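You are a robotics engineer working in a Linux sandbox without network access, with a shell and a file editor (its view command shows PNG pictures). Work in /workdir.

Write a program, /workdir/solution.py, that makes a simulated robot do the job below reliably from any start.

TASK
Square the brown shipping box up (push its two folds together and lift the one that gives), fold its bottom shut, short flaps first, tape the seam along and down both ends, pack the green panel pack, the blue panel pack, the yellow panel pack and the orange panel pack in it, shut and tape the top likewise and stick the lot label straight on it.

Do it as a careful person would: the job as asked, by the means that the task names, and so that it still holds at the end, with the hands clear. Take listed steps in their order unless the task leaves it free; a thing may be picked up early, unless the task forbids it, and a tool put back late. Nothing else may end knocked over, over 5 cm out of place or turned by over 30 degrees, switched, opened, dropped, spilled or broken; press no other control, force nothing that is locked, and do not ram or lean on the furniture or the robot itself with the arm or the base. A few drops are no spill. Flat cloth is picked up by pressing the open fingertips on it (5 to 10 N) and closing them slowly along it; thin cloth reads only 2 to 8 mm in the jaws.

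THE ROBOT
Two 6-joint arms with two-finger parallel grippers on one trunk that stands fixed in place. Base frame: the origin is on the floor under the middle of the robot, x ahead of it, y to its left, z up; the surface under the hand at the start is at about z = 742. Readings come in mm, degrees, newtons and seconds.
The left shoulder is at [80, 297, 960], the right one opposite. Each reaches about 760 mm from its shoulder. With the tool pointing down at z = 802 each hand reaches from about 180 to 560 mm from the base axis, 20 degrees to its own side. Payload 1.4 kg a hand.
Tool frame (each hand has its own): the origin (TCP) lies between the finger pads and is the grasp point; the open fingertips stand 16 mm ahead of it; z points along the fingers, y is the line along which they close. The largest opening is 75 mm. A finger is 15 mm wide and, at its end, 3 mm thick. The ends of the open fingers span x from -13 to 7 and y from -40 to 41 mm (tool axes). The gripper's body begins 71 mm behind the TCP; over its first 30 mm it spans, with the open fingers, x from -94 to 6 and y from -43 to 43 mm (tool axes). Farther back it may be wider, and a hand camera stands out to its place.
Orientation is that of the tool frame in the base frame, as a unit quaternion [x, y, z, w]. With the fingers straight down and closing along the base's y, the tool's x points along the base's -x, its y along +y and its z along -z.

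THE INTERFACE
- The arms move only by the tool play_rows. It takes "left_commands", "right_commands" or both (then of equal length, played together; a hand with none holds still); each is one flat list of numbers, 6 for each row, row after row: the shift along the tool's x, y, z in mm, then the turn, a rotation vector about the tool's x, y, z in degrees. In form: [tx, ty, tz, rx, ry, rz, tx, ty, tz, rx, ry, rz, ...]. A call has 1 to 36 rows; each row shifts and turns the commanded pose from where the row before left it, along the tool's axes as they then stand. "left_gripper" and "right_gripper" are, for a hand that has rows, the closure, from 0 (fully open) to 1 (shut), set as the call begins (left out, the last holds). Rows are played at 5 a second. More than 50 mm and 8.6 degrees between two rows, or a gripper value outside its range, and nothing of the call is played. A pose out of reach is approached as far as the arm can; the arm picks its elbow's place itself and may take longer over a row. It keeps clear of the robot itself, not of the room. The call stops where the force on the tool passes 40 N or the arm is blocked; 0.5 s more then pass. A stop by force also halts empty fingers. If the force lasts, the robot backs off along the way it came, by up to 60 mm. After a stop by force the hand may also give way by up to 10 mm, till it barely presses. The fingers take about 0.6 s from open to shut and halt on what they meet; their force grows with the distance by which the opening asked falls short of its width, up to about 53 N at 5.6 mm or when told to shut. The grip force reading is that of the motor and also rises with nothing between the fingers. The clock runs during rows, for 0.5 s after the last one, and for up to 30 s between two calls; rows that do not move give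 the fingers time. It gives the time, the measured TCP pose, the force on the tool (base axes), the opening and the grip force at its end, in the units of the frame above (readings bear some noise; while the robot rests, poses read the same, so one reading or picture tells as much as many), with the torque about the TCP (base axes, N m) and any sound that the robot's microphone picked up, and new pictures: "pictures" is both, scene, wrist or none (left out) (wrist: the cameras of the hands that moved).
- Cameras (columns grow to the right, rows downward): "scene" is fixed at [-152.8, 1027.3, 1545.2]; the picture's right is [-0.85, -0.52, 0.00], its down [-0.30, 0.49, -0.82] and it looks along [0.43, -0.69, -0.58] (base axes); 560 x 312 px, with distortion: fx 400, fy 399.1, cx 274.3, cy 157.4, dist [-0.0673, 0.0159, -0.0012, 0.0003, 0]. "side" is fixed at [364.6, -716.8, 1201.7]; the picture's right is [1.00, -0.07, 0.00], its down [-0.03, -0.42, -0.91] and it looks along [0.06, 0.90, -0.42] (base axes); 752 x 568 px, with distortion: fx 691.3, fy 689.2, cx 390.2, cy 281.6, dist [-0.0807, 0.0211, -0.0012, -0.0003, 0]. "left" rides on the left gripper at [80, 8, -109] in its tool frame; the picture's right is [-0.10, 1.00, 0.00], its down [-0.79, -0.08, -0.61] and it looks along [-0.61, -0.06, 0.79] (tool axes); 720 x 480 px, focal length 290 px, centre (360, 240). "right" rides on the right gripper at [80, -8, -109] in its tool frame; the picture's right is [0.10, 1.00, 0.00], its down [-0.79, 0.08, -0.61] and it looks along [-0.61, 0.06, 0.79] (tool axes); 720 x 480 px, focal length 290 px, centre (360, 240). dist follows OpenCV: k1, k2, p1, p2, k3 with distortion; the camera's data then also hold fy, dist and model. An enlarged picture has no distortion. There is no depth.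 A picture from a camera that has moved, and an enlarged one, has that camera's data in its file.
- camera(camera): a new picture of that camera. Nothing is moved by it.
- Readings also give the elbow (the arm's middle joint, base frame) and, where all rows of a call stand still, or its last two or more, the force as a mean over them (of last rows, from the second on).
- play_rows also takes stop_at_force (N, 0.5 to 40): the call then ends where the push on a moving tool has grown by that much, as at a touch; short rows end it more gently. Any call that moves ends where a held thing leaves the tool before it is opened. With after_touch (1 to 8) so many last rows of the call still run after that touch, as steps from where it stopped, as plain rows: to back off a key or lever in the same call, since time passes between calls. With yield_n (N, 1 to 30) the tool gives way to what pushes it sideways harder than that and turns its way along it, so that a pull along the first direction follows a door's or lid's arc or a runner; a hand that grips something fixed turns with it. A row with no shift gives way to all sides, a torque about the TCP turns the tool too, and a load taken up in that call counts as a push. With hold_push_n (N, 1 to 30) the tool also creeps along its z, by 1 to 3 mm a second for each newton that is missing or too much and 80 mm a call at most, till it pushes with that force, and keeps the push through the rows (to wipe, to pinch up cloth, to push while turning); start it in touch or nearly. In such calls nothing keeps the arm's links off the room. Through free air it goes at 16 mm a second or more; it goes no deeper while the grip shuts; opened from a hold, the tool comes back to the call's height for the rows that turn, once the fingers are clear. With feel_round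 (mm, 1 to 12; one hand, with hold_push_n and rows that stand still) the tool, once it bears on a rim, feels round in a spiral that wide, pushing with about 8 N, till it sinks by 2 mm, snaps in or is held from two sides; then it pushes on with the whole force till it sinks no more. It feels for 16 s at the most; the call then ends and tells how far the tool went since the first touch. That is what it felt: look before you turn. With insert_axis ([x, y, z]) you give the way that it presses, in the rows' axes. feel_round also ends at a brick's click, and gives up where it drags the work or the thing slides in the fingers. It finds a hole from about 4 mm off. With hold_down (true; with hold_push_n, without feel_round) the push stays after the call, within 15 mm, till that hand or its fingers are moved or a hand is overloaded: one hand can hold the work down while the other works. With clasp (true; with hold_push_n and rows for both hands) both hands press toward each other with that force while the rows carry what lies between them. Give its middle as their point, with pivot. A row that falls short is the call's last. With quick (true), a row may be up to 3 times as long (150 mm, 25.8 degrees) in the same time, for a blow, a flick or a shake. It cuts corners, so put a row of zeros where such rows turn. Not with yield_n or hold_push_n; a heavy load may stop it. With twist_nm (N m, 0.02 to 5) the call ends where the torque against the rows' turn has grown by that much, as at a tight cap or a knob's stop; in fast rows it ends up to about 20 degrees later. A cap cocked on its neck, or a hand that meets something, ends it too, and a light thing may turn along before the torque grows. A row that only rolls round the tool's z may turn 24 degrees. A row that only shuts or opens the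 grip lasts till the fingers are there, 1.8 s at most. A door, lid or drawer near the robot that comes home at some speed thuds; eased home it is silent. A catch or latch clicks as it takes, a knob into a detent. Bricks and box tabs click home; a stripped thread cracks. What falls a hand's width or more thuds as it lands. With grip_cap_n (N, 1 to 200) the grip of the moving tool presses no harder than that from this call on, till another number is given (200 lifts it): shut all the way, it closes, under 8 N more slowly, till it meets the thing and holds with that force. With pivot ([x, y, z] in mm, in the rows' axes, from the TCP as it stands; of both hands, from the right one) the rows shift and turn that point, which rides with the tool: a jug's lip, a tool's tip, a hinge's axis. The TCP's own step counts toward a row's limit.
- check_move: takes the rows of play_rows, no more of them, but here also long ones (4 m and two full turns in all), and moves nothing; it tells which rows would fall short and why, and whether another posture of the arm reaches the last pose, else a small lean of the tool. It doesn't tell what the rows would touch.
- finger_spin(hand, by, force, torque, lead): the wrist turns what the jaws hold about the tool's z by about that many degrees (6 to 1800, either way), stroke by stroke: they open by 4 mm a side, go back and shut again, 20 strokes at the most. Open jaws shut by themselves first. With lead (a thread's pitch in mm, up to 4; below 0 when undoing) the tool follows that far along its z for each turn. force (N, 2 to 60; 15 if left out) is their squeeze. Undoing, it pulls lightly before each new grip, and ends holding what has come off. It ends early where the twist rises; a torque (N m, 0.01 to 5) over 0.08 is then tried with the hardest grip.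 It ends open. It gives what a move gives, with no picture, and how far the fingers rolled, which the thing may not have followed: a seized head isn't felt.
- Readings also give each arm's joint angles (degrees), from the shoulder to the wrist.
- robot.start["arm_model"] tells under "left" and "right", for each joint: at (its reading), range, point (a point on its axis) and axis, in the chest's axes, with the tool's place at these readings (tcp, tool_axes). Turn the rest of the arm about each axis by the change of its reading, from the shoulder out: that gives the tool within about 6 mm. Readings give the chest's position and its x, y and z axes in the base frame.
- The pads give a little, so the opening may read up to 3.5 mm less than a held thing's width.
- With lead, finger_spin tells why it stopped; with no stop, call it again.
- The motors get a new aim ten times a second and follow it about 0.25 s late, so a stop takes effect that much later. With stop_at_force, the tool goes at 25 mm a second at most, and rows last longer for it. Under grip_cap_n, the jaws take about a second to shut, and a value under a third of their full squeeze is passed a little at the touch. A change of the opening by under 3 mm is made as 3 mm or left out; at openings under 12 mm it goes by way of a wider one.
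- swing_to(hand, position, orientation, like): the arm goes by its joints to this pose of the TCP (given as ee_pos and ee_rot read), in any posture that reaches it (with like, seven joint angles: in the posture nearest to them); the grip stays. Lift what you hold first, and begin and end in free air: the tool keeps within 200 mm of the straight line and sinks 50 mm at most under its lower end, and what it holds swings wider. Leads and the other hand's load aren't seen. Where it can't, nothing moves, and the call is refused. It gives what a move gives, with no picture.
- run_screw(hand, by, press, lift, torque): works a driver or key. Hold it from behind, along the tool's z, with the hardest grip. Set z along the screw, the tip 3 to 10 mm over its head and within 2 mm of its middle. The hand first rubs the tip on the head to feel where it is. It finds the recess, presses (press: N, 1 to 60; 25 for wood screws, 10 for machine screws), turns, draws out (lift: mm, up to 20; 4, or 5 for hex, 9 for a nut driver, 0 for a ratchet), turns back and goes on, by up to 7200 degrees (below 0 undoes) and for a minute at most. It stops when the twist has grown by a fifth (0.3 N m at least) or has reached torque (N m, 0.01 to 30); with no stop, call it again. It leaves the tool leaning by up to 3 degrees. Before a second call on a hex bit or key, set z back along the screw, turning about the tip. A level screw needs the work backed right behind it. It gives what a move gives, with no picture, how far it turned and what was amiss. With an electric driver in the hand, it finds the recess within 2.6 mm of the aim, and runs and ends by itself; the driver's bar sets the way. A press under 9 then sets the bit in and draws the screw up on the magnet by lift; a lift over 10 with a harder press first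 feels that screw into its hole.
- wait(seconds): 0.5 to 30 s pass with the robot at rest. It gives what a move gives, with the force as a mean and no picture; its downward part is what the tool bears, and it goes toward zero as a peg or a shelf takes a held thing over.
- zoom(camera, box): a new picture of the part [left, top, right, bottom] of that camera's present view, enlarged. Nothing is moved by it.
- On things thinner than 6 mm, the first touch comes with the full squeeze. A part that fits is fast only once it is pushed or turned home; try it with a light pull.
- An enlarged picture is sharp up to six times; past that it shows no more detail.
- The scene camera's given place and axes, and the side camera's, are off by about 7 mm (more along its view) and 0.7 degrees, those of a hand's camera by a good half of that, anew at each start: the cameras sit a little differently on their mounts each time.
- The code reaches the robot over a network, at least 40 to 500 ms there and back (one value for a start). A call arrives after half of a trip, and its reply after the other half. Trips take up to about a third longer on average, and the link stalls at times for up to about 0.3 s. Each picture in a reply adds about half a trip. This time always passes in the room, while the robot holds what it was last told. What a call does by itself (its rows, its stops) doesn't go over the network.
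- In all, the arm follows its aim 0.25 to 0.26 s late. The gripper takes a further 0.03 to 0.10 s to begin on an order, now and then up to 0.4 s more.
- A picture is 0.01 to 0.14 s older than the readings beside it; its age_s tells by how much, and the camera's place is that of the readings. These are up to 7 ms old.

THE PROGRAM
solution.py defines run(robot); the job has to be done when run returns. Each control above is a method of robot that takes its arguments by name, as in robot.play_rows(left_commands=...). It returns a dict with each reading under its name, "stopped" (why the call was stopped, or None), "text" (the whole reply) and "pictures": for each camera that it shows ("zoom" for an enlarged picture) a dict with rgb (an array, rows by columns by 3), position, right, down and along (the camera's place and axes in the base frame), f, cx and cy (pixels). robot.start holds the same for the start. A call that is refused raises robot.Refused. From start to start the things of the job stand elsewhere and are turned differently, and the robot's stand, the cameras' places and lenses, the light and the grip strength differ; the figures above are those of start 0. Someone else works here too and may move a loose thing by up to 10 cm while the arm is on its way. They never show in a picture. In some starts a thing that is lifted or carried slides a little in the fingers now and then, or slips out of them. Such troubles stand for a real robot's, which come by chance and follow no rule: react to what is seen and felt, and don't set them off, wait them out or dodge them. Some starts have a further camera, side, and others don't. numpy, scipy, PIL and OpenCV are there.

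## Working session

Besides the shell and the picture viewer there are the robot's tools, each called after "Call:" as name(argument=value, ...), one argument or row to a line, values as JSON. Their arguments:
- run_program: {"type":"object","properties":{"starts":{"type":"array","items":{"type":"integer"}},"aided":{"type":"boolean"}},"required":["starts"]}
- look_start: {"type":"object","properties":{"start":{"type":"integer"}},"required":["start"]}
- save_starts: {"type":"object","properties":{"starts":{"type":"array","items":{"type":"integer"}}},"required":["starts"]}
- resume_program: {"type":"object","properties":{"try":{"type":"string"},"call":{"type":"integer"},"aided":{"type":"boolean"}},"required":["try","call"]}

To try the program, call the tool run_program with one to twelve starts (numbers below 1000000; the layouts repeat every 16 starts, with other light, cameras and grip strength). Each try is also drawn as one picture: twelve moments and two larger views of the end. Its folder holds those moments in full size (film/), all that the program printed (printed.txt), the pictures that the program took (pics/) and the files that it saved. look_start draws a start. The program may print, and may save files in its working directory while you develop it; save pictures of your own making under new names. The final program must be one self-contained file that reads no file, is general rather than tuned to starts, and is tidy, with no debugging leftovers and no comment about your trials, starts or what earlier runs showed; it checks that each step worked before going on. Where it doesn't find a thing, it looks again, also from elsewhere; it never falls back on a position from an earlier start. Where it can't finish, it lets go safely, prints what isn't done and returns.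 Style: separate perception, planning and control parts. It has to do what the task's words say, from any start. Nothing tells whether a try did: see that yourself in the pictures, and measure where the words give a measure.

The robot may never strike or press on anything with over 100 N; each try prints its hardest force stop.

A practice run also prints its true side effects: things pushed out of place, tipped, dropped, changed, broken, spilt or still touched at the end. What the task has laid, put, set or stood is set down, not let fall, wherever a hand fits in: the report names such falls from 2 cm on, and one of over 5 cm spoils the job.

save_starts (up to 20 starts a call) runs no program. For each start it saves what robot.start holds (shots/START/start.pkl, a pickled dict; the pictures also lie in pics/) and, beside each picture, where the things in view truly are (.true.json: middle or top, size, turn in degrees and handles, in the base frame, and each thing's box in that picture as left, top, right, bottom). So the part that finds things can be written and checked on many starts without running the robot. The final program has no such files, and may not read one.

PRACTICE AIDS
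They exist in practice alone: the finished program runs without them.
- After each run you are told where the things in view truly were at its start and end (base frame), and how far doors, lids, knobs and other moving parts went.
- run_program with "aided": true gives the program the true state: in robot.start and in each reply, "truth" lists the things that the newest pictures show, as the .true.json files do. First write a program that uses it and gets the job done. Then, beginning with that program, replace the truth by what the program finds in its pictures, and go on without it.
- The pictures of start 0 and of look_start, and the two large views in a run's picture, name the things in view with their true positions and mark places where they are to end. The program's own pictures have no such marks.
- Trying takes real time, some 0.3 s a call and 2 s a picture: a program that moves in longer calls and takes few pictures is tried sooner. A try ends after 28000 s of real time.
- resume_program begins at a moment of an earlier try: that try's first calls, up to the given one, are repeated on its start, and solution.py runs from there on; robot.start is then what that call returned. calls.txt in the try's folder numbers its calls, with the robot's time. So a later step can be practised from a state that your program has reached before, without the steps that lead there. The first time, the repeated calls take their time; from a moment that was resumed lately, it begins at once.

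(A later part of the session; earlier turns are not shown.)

View /workdir/runs/081_start84/film.png

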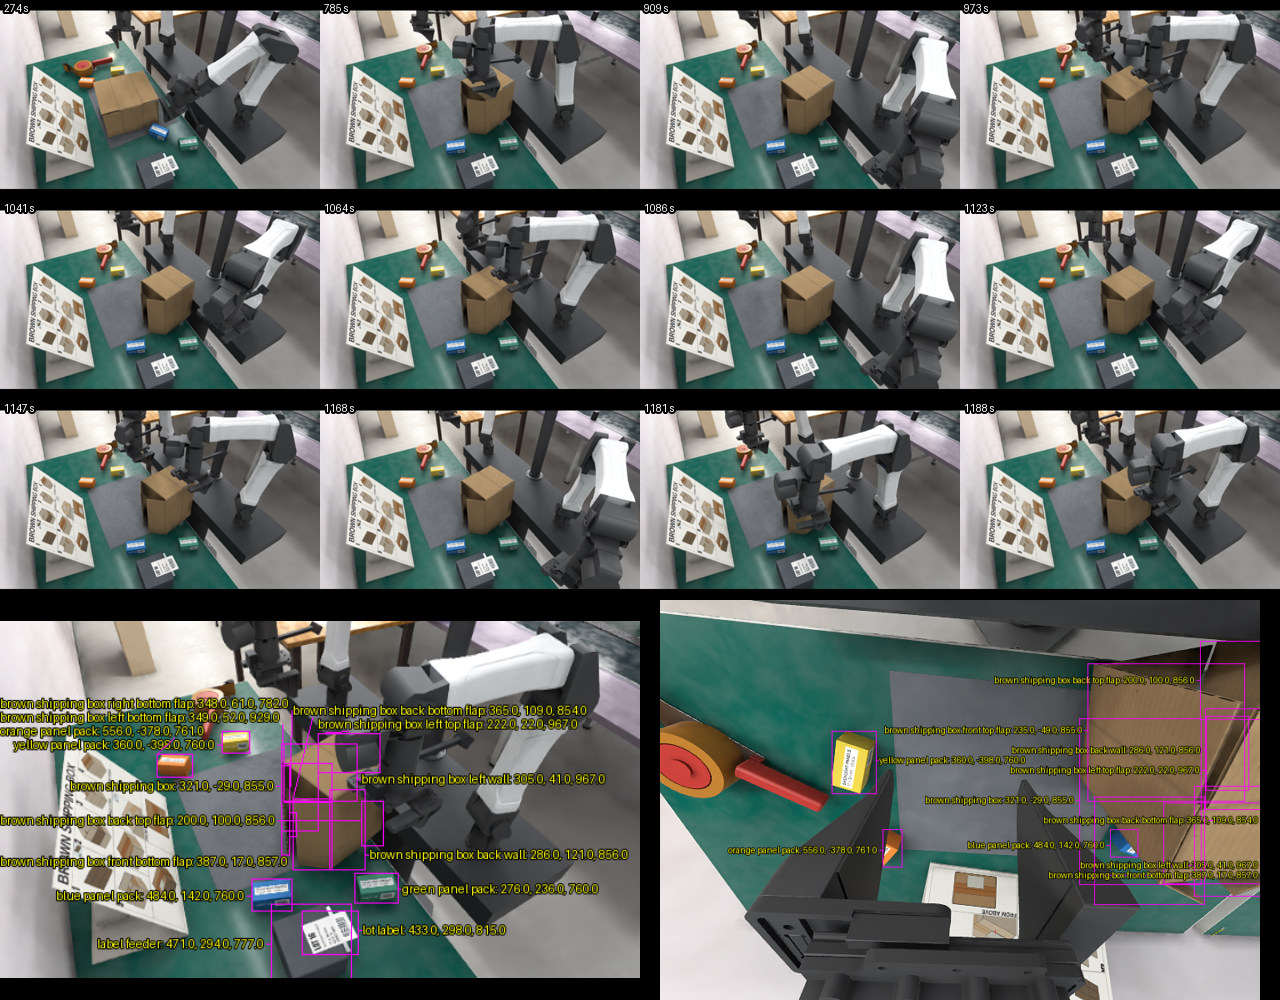

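```bash
cd /workdir && ls && wc -l src/*.py
```

```text
build.py
dev
old
pics
runs
shots
solution.py
src
start0
tools
view
   131 src/10_geometry.py
   109 src/20_arm.py
   126 src/25_things.py
    88 src/30_view.py
   192 src/40_calibration.py
   130 src/45_fitting.py
   136 src/47_scene.py
   300 src/55_strokes.py
   124 src/60_clearance.py
   317 src/65_planner.py
   190 src/70_control.py
   187 src/80_worker.py
   464 src/90_job.py
  2494 total
```

```bash
cd /workdir && cat src/90_job.py
```

```text
# ======================================================================================
# Control: the job
# ======================================================================================


class Job(Worker):
    """The steps of the job; each one looks before it acts and checks what it has done."""

    def __init__(self, robot):
        super().__init__(robot)
        self.spot = self.room = self.gun_home = None
        self.packed = []

    def steps(self):
        return [('look the table over', self.survey), ('square the box up', self.square), ('stand it bottom up', self.stand_up),
                ('fold the bottom shut', self.fold_bottom), ('tape the bottom', self.tape), ('turn the box upright', self.flip),
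                *[('pack the %s panel pack' % colour, partial(self.pack, colour)) for colour in PACK_COLOURS],
                ('fold the top shut', self.fold_top), ('tape the top', self.tape), ('put the tape gun back', self.return_gun),
                ('stick the lot label on', self.label), ('take the hands clear', self.finish)]

    # ---- getting ready

    def calibrate(self):
        """Measures both arms' errors by viewing the still scene from many postures; gives the scene's points."""
        rig, postures = self.rig, np.array(CALIBRATION_POSTURES, float)
        for hand in sorted(HANDS, key=lambda hand: -SIDE[hand] * rig.tool(hand).p[1]):
            rig.arms[hand].errors[:] = 0
            rig.travel(hand, rig.arms[hand].forward(postures[0]), self.scene.blocks(), WIDEST)
        views = []
        for posture in postures:
            rig.sweep({hand: [posture] for hand in HANDS})
            views += rig.look(*HANDS)
        points, sound = calibrate_arms(rig.arms, views)
        if not sound:
            raise Setback('the arms could not be calibrated')
        return points

    def survey(self):
        self.scene.fixed = FURNITURE + [find_card(self.calibrate()), NOT_YET_SEEN[1]]
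        views = self.look_around()
        for name in self.scene:
            self.note(name, views)
        error = height_error(self.scene, views)
        for arm in self.rig.arms.values():
            arm.errors[8] -= error
        for view in views:
            view.place()
        for name in self.scene:
            self.find(name, views)
        self.scene.fixed, self.scene.table = self.scene.fixed[:-1], find_table(views)
        self.spot, self.room = self.plan.work_spot()
        self.gun_home = self.scene['tape gun'].pose

    def hand_for(self, colour):
        return 'left' if self.locate(colour).pose.p[1] > self.spot.p[1] else 'right'

    def take_pack(self, hand, colour, tilts):
        self.take(hand, colour, lambda thing: need(*self.plan.pack_grip(thing, hand, tilts), 'grip the %s' % title(colour), -10))

    def free_pack(self, hand, colour):
        """Pushes a pack away from whatever keeps the fingers from closing round it."""
        goal, motion = self.plan.freeing(self.scene[colour], hand)
        self.go(hand, motion.steps[0], 0)
        self.rig.move(hand, *motion.steps[1:], step=8)
        self.scene[colour].pose = goal
        self.face(hand, goal.p, heading(outward(hand, goal.p)), 230, 62)
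        self.find(colour, self.rig.look(hand))

    def move_pack(self, colour, room):
        """Sets a pack down out of the way, where it is easy to pick up."""
        hand = self.hand_for(colour)
        if self.plan.pack_grip(self.scene[colour], hand, ANY_TILT)[1] < -8:
            self.free_pack(hand, colour)
        self.take_pack(hand, colour, ANY_TILT)
        load = self.rig.loads[hand]
        grips = [load.grip, Pose(load.grip.p, axes(-EZ, load.grip.R[:, 0] * EX))]
        self.set_down(hand, self.plan.parking(load.thing, hand, grips, room, range(0, 360, 45)))

    def make_room(self, room):
        for name in self.plan.in_the_way(room):
            self.persist(self.turn_gun if name == 'tape gun' else partial(self.move_pack, name), np.vstack([room, self.room]))

    # ---- squaring the box up

    def square(self):
        """Opens the flat box and works its corners till they stay square."""
        box = self.see_box(sleeve(self.scene['box'].joints[0]))
        for height in (-1, -2.3, .2, -1.6, -.4, -3, -1, -2, 0):
            box, shift = self.lay_sleeve_out(box)
            if box.joints[0] < 5:
                self.part_folds(box.pose, height)
                box = self.see_box(sleeve(12))
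            else:
                self.raise_fold(box.pose, box.joints[0], shift)
                box = self.see_box(sleeve(88), box.pose @ Pose(EX * shift))
            if box.joints[0] > 82:
                return
        raise Failure('the box does not open')

    def lay_sleeve_out(self, box):
        """Draws the flat box to where both hands reach its folds, and clears the room round it."""
        for may_drag in (True, True, False):
            goal, shift, room = self.plan.squaring_plan(box.pose, self.spot, may_drag and box.joints[0] < 5)
            self.make_room(room)
            if goal is box.pose:
                return box, shift
            self.perform([Motion(hand, dragging_path(box.pose, goal, hand)) for hand in HANDS], 7)
            box = self.see_box(pose=goal)

    def part_folds(self, flat, height):
        """Pushes the folds together, harder and harder, and lifts the right one; that takes a push right on its crease."""
        rig = self.rig
        for hand, step in fold_pinch(flat, 2, 0, 12).items():
            self.go(hand, step.moved(EZ * 30), 0)
        self.confirm_box()
        height += self.feel_height(flat)

        def pinch(*how):
            left, right = fold_pinch(flat, *how).values()
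            return {'left': [left], 'right': [right.moved(EZ * height)]}

        def closing():
            return sum(rig.overshoot(hand) for hand in HANDS)
        rig.follow(pinch(2, 0, 12), step=7)
        rig.settle('right', .7)
        for force in (1, 5):
            rig.follow(pinch(2, force), step=4)
        slack = closing()
        for force in (8, 11, 14, 17, 20) if slack < 18 else ():
            rig.follow(pinch(30, force), step=4)
            if closing() > np.clip(slack, -4, 8) - 7:
                rig.follow(together([fold_raising(flat, angle, fold_lift) for angle in (50, 62)]), step=7)
                break
        rig.follow(together([fold_pinch(flat, 30, 2), fold_pinch(flat, 12, 0, 12)]), step=8)
        rig.follow({hand: [rig.target(hand).moved(EZ * 40)] for hand in HANDS})

    def feel_height(self, flat):
        """How much higher than expected the right fingertip finds the flat box's top."""
        rig = self.rig
        top = [fold_lift(flat @ Pose((-165, 0, 4.5 + above)), 2, -EZ * force) for above, force in ((20, 0), (0, 0), (0, 4))]
        rig.move('right', top[0])
        rig.move('right', *top[1:], step=6, rest=1)
        error = np.clip(-rig.overshoot('right'), -6, 6)
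        rig.move('right', top[0], fold_pinch(flat, 2, 0, 12)['right'].moved(EZ * 25))
        return error

    def raise_fold(self, flat, angle, shift):
        """Raises the right fold and bends the corners past square, so that they spring back to it."""
        strokes = squaring_strokes(flat, shift, angle)
        for hand, opening in zip(HANDS, (0, HOOK_OPENING)):
            self.go(hand, strokes['ready'][hand][0], opening)
        self.confirm_box()
        for name, stroke in strokes.items():
            self.rig.follow(stroke, step=14 if name == 'leave' else 8, rest=4 * (name == 'bend'))

    def stand_up(self):
        tube = self.see_box()
        if self.plan.both(self.plan.roll, tube.pose, self.spot, *MOVABLE)[1] < 0:
            goal = self.plan.rolling_start(tube.pose, self.spot)
            self.move_box(self.plan.align, goal, 'turn the sleeve')
            self.see_box(pose=goal)
        self.move_box(self.plan.roll, self.spot, 'stand the box up')
        standing = standing_box(UPTURNED_RIM, spread=6, variants=[partial(sleeve, 88)])
        if self.see_box(standing, at_height(self.spot, UPTURNED_RIM)) is not standing:
            raise Setback('the box has not stood up')
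        self.scene.put(standing_box(UPTURNED_RIM), standing.pose)

    def move_box(self, way, goal, what):
        motions = need(*self.plan.both(way, self.scene['box'].pose, goal, *MOVABLE), what, -6)
        self.make_room(np.vstack([self.plan.swept(motions), self.room]))
        self.perform(motions)

    def turn_box(self, yaw, tolerance):
        """Turns the standing box on the spot with a fingertip at each of two opposite corners."""
        for _ in range(ATTEMPTS):
            box = self.scene['box'].pose
            if abs(wrap(yaw - box.yaw)) < tolerance:
                return
            across = level((yaw + box.yaw) / 2 + 90)
            goal = flat_pose(box.p + across * np.clip((self.spot.p - box.p) @ across, -15, 15), yaw)
            motions, score = self.plan.both(self.plan.spin, box, goal)
            if score < 8:
                motions, score = max((motions, score), self.plan.both(self.plan.spin, box, flat_pose(box.p, yaw), ends=True),
                                     key=lambda plan: plan[1])
            self.perform(need(motions, score, 'turn the box'))
            self.see_box(pose=goal)

    def slide_box_back(self):
        self.turn_box(facing_robot(*self.scene['box'].pose.p[:2]).yaw, 8)
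        self.move_box(self.plan.shove, self.spot, 'slide the box back')
        return self.see_box(pose=at_height(self.spot, self.scene['box'].z))

    def box_on_spot(self):
        """Looks at the standing box, and slides it back to the work spot if it has strayed."""
        box = self.see_box()
        return self.slide_box_back() if at_height(self.spot, box.z).gap(box.pose)[0] > 45 else box

    def flip(self):
        self.turn_box(facing_robot(*self.see_box().pose.p[:2]).yaw, 4)
        if self.plan.both(self.plan.flip, self.scene['box'].pose, self.spot, *MOVABLE)[1] < 0:
            self.slide_box_back()
        self.move_box(self.plan.flip, self.spot, 'turn the box over')
        box = self.see_box(standing_box(UPRIGHT_RIM), at_height(self.spot, UPRIGHT_RIM)).pose
        if (tape_contrasts(at_height(box, UPTURNED_RIM), self.rig.look(*HANDS))[:9] > 2 * TAPE_CONTRAST).all():
            self.scene.put(standing_box(UPTURNED_RIM, 90, 90), at_height(box, UPTURNED_RIM))
            raise Setback('the box has not turned over')

    # ---- folding flaps

    def crease(self, box, hands, start, top):
        """Bends short flaps far down into the box, so that they spring back to about level."""
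        rig = self.rig
        rig.follow({hand: [short_flap(box, hand, a, force=np.clip((a - start) / 5, 0, 4.5) if start < 90 else 4.5)
                           for a in [*range(start, top, 10), top]] for hand in hands}, step=10, rest=3)
        rig.follow({hand: [short_flap(box, hand, a) for a in range(top - 10, 55, -10)]
                    + [short_flap(box, hand, 55, 60), short_flap(box, hand, 10, 100)] for hand in hands}, step=14)

    def fold_long(self, box, hands):
        """Folds long flaps down, the near one ahead, pressing as hard as each crease asks; tells whether they went."""
        rig, at = self.rig, partial(long_flap, box.pose)
        angles = {hand: box.joints[4 if hand == 'left' else 3] for hand in hands}
        forces = dict.fromkeys(hands, 5.5)
        for hand in hands:
            self.go(hand, at(hand, angles[hand] - 10, 0, 95), FLAP_OPENING[hand])
        rig.follow({hand: [at(hand, angles[hand] - 10)] for hand in hands}, step=10)
        for _ in range(20):
            limits = {'left': angles.get('right', 90) / 1.3 if angles.get('right', 90) < 80 else 90, 'right': angles.get('left', 90) * 1.3}
            aims = {hand: min(angles[hand] + 13, limits[hand] + 13, 90) for hand in hands}
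            rig.follow({hand: [at(hand, aims[hand], forces[hand])] for hand in hands}, step=8)
            for hand in hands:
                lag = -rig.overshoot(hand)
                angles[hand], forces[hand] = aims[hand] - lag, forces[hand] + lag / 7
            if max(angles[hand] - aims[hand] for hand in hands) > 30 or max(forces.values()) > 13:
                break
            if min(angles.values()) > 75:
                rig.follow({hand: [at(hand, 90, forces[hand] + 1)] for hand in hands}, step=8, rest=2)
                return True
        rig.follow({hand: [at(hand, min(aims[hand], 45), radius=80), at(hand, 0, radius=110)] for hand in hands}, step=12)
        return False

    def let_flaps_go(self, box):
        self.rig.follow({hand: [long_flap(box, hand, a, max(0, a - 48) / 7) for a in range(90, 29, -10)]
                         + [long_flap(box, hand, 30, 0, 95, 70)] for hand in HANDS}, step=10)
        if self.see_box(standing_box(box.p[2], 80, 48)).joints[3:].min() < 35:
            raise Setback('a long flap has not stayed folded')

    def fold_bottom(self):
        box = self.box_on_spot()
        if box.joints[3:].max() < 20:
            for hand in HANDS:
                self.go(hand, short_flap(box.pose, hand, -30, 55), 0)
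            self.confirm_box()
            self.crease(box.pose, HANDS, -10, 166)
            box = self.see_box(standing_box(UPTURNED_RIM, 85, 0))
        if not self.fold_long(box, HANDS):
            raise Setback('the long flaps are blocked')
        self.let_flaps_go(box.pose)

    def fold_top(self):
        """The packs leave room to crease the right short flap only; the left one is held down till a long flap covers it."""
        rig, box = self.rig, self.box_on_spot()
        at = {'left': partial(short_flap, box.pose, 'left', aside=28), 'right': partial(short_flap, box.pose, 'right')}
        short_first = box.joints[3:].max() < 20
        if short_first:
            for hand in HANDS:
                self.go(hand, at[hand](-30, 55), 0)
            self.confirm_box()
            rig.follow({hand: [at[hand](a, force=np.clip(a / 5, 0, 4.5)) for a in range(-10, 91, 10)] for hand in HANDS}, step=10)
            rig.move('left', at['left'](96, 40, 5, 19), at['left'](96, 40, 14, 19), step=8)
            self.crease(box.pose, ['right'], 100, 166)
            rig.move('left', at['left'](96, 40, 0, 25), at['left'](96, 60, 0, 30), at['left'](96, 60, 19, 30), step=8)
        if not self.fold_long(box, ['right']):
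            raise Setback('the near flap is blocked')
        rig.move('right', *[long_flap(box.pose, 'right', 90, force, 38, 17) for force in (8, 19)], step=8)
        if short_first:
            rig.move('left', at['left'](90, 60, 0, 30), at['left'](60, 80, 0, 30), at['left'](10, 110), step=12)
        if not self.fold_long(box, ['left']):
            raise Setback('the far flap is blocked')
        self.let_flaps_go(box.pose)

    # ---- packing

    def pack(self, colour):
        rig, hand = self.rig, self.hand_for(colour)
        if self.plan.pack_grip(self.scene[colour], hand, UPRIGHT)[1] < 0:
            self.move_pack(colour, self.room)
        self.take_pack(hand, colour, UPRIGHT)
        box = self.see_box().pose
        x, y, layer = PACK_SLOTS[len(self.packed)]
        slot = x, y, MAT_Z + 2 * BOARD + layer * self.packed[-2].bulk[0][0][2] if layer else MAT_Z + 2 * BOARD

        def way_in():
            self.check_load(hand)
            return need(*self.plan.packing(box, hand, rig.loads[hand], slot), 'reach into the box').steps
        entry, *inside = way_in()
        self.go(hand, entry, then=inside)
        *way, low, standing = way_in()
        rig.move(hand, *way, step=12)
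        rig.settle(hand)
        rig.move(hand, low, step=9)
        rig.move(hand, standing, step=4)
        thing, place = rig.loads[hand].thing, rig.tool(hand) @ rig.loads[hand].grip.inv()
        if rig.tool(hand).p[2] - standing.pose.p[2] > 15:
            rig.move(hand, *way[::-1], step=12)
            raise Setback('the %s does not go down' % title(colour))
        self.release(hand, rig.opening(hand) + 9)
        rig.move(hand, *way[::-1], step=15)
        if not shows_pack(*rig.look(hand), thing, place):
            raise Setback('the %s is not seen in the box' % title(colour))
        self.packed.append(self.scene.pop(colour))

    # ---- taping

    def turn_gun(self, room):
        """Lays the gun out of the way, turned so that the wrist can take it in its working grip."""
        self.take('right', 'tape gun', self.plan.carry_grip)
        load = self.check_gun()
        self.set_down('right', self.plan.parking(load.thing, 'right', [load.grip, WORK_GRIP], room, (76, 90, 104, -76, -90, -104)))

    def tape(self):
        self.box_on_spot()
        self.turn_box(TAPING_YAW, 7)
        gun = self.locate('tape gun')
        if self.plan.gripping(gun, gun.pose, 'right', WORK_GRIP) < 3:
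            self.persist(self.turn_gun, self.room)
        self.take('right', 'tape gun', lambda gun: WORK_GRIP)
        self.rig.move('right', (gun.source @ WORK_GRIP).moved(EZ * GUN_LIFT), step=15)
        self.check_gun()
        box = self.see_box().pose
        self.lay_tape(box)
        self.set_down('right', gun.source)
        views = self.watch_box((box.yaw - 10, box.yaw + 140))
        box = self.find('box', views)
        self.face('right', box.pose @ (HALF_LENGTH, 0, -28), box.pose.yaw + 160, 230, 40)
        if box.joints[3:].min() < 78 or (tape_contrasts(box.pose, views + self.rig.look('right')) < TAPE_CONTRAST).any():
            raise Setback('the tape does not run all along the seam and down both ends')

    def check_gun(self):
        if not self.check_load('right'):
            raise Setback('the tape gun has slid in the fingers')
        return self.rig.loads['right']

    def lay_tape(self, box):
        """Rolls tape up the right end, along the seam and down the left end, while the left hand holds the flaps and the box."""
        rig = self.rig
        steady = need(*self.plan.steadying(box, rig.loads['right']), 'hold the box for taping').steps
        self.go('left', seam_hold(box, 80), WIDEST)
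        rig.move('left', seam_hold(box, 45), seam_hold(box, 30, 11), seam_hold(box, 0, 11), step=8, rest=2)
        rig.grip('left', 30)
        self.scene.put(standing_box(box.p[2], 90, 90, 10), box)
        self.go('right', taping_strokes(box, rig.loads['right'].grip)['ready'][0])
        strokes = taping_strokes(box, self.check_gun().grip)
        self.roll_on(strokes['up'])
        self.roll_on(strokes['over'])
        rig.move('left', seam_hold(box), seam_hold(box, 30), step=12)
        self.go('left', steady[0], 0)
        rig.move('left', *steady[1:], step=8)
        rig.move('right', *strokes['along'], step=8)
        self.roll_on(strokes['down'] + strokes['cut'])
        rig.move('left', *steady[1::-1], step=12)
        rig.travel('left', self.rest_pose('left'), self.scene.blocks())
        rig.move('right', *strokes['off'], step=14)

    def roll_on(self, stroke):
        """Presses the roller on where the stroke begins to press, and shifts the rest to where the surface is felt to be."""
        rig = self.rig
        pressed = next(k for k, step in enumerate(stroke) if step.push.any()) + 2
        rig.move('right', *stroke[:pressed], step=8)
        beyond = rig.overshoot('right')
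        if beyond > 20:
            raise Setback('the roller finds nothing to press on')
        felt = unit(stroke[pressed].push) * np.clip(beyond, -5, 8)
        rig.move('right', *[step.moved(felt) for step in stroke[pressed:]], step=8)

    def return_gun(self):
        if moved_much(self.gun_home, self.locate('tape gun').pose, 15, 8):
            self.take('right', 'tape gun', lambda gun: self.plan.carry_grip(gun, self.gun_home))
            self.check_gun()
            if moved_much(self.gun_home, self.set_down('right', self.gun_home).pose, 25, 12):
                raise Setback('the tape gun does not lie where it lay')

    # ---- labelling

    def label(self):
        rig, box = self.rig, self.see_box().pose
        if not rig.loads['left']:
            self.peel_label(box)
        place, pitch = need(*self.plan.label_place(box, rig.loads['left'].grip), 'lay the label on')
        over, *lowering = label_lowering(place, pitch)
        self.square_label(over)
        self.press_label_on(place, [pose @ rig.loads['left'].grip for pose in lowering])
        views = self.watch_box()
        stuck = fit_shape(self.scene['lot label'].shape, views, place)
        if not stuck.sound() or abs(wrap(stuck.pose.yaw - self.find('box', views).pose.yaw, 90)) > 8:
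            raise Failure('the label does not lie straight on the box')

    def peel_label(self, box):
        rig, where = self.rig, self.scene['lot label'].pose.p
        self.face('left', where, heading(outward('left', where)), 230, 62)
        label = self.find('lot label', rig.look('left'))
        bearing, way, tilt = need(*self.plan.label_pinch(label, box), 'take the label')
        ready, pinch, *off = peeling_path(label.pose, label_grip(bearing, way, tilt))
        self.go('left', ready, LABEL_OPENING)
        rig.settle('left')
        rig.move('left', pinch, step=8)
        rig.settle('left')
        rig.grip('left', 0)
        rig.move('left', *off, step=6)
        rig.loads['left'] = Load(label, label_grip(bearing, way))

    def square_label(self, over):
        """Brings the label to this pose over its place, as the right camera sees it from above."""
        rig, label = self.rig, self.scene['lot label']
        self.go('left', over @ rig.loads['left'].grip)
        self.face('right', over.p, over.yaw - 130, 220, 72)
        for _ in range(2):
            grip = rig.loads['left'].grip
            twist = label_twist(label, rig.look('right'), rig.tool('left') @ grip.inv())
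            rig.loads['left'] = twist and Load(label, twist.inv() @ grip)
            if not twist:
                raise Setback('the label is not in the fingers')
            rig.move('left', over @ rig.loads['left'].grip, step=8)
            rig.settle('left')

    def press_label_on(self, place, lowering):
        rig, laid = self.rig, lowering[-1]
        rig.move('left', *lowering, step=5)
        rig.loads['left'] = None
        R = need(*self.plan.dabbing(place, rig.spheres('left')), 'press the label on', -15)
        first = label_dab(place, R, 25)
        self.go('right', first[0], 0)
        rig.move('right', *first[1:4], step=8)
        rig.grip('left', 8)
        rig.move('left', backed(laid, 15), step=4)
        rig.move('left', backed(laid, 45), backed(laid, 60, 36), step=10)
        self.go('left', self.rest_pose('left'))
        rig.move('right', *first[4:], *label_dab(place, R, 0), *label_dab(place, R, -30), step=8)

    def finish(self):
        for hand in HANDS:
            self.go(hand, self.rest_pose(hand))

    def give_up(self):
        """Sets down what the hands hold and takes them out of the way."""
        self.recover()
        if self.rig.loads['left']:
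            self.go('left', (self.scene['lot label'].pose @ self.rig.loads['left'].grip).moved(EZ * 15))
            self.release('left', LABEL_OPENING)
        self.finish()


def run(robot):
    job = Job(robot)
    steps = job.steps()
    try:
        while steps:
            job.persist(steps[0][1])
            steps.pop(0)
    except Failure as failure:
        print('Stopped because %s. Not done: %s.' % (failure, '; '.join(name for name, _ in steps)))
        try:
            job.persist(job.give_up)
        except Failure as failure:
            print('The hands could not be cleared because %s.' % failure)
```

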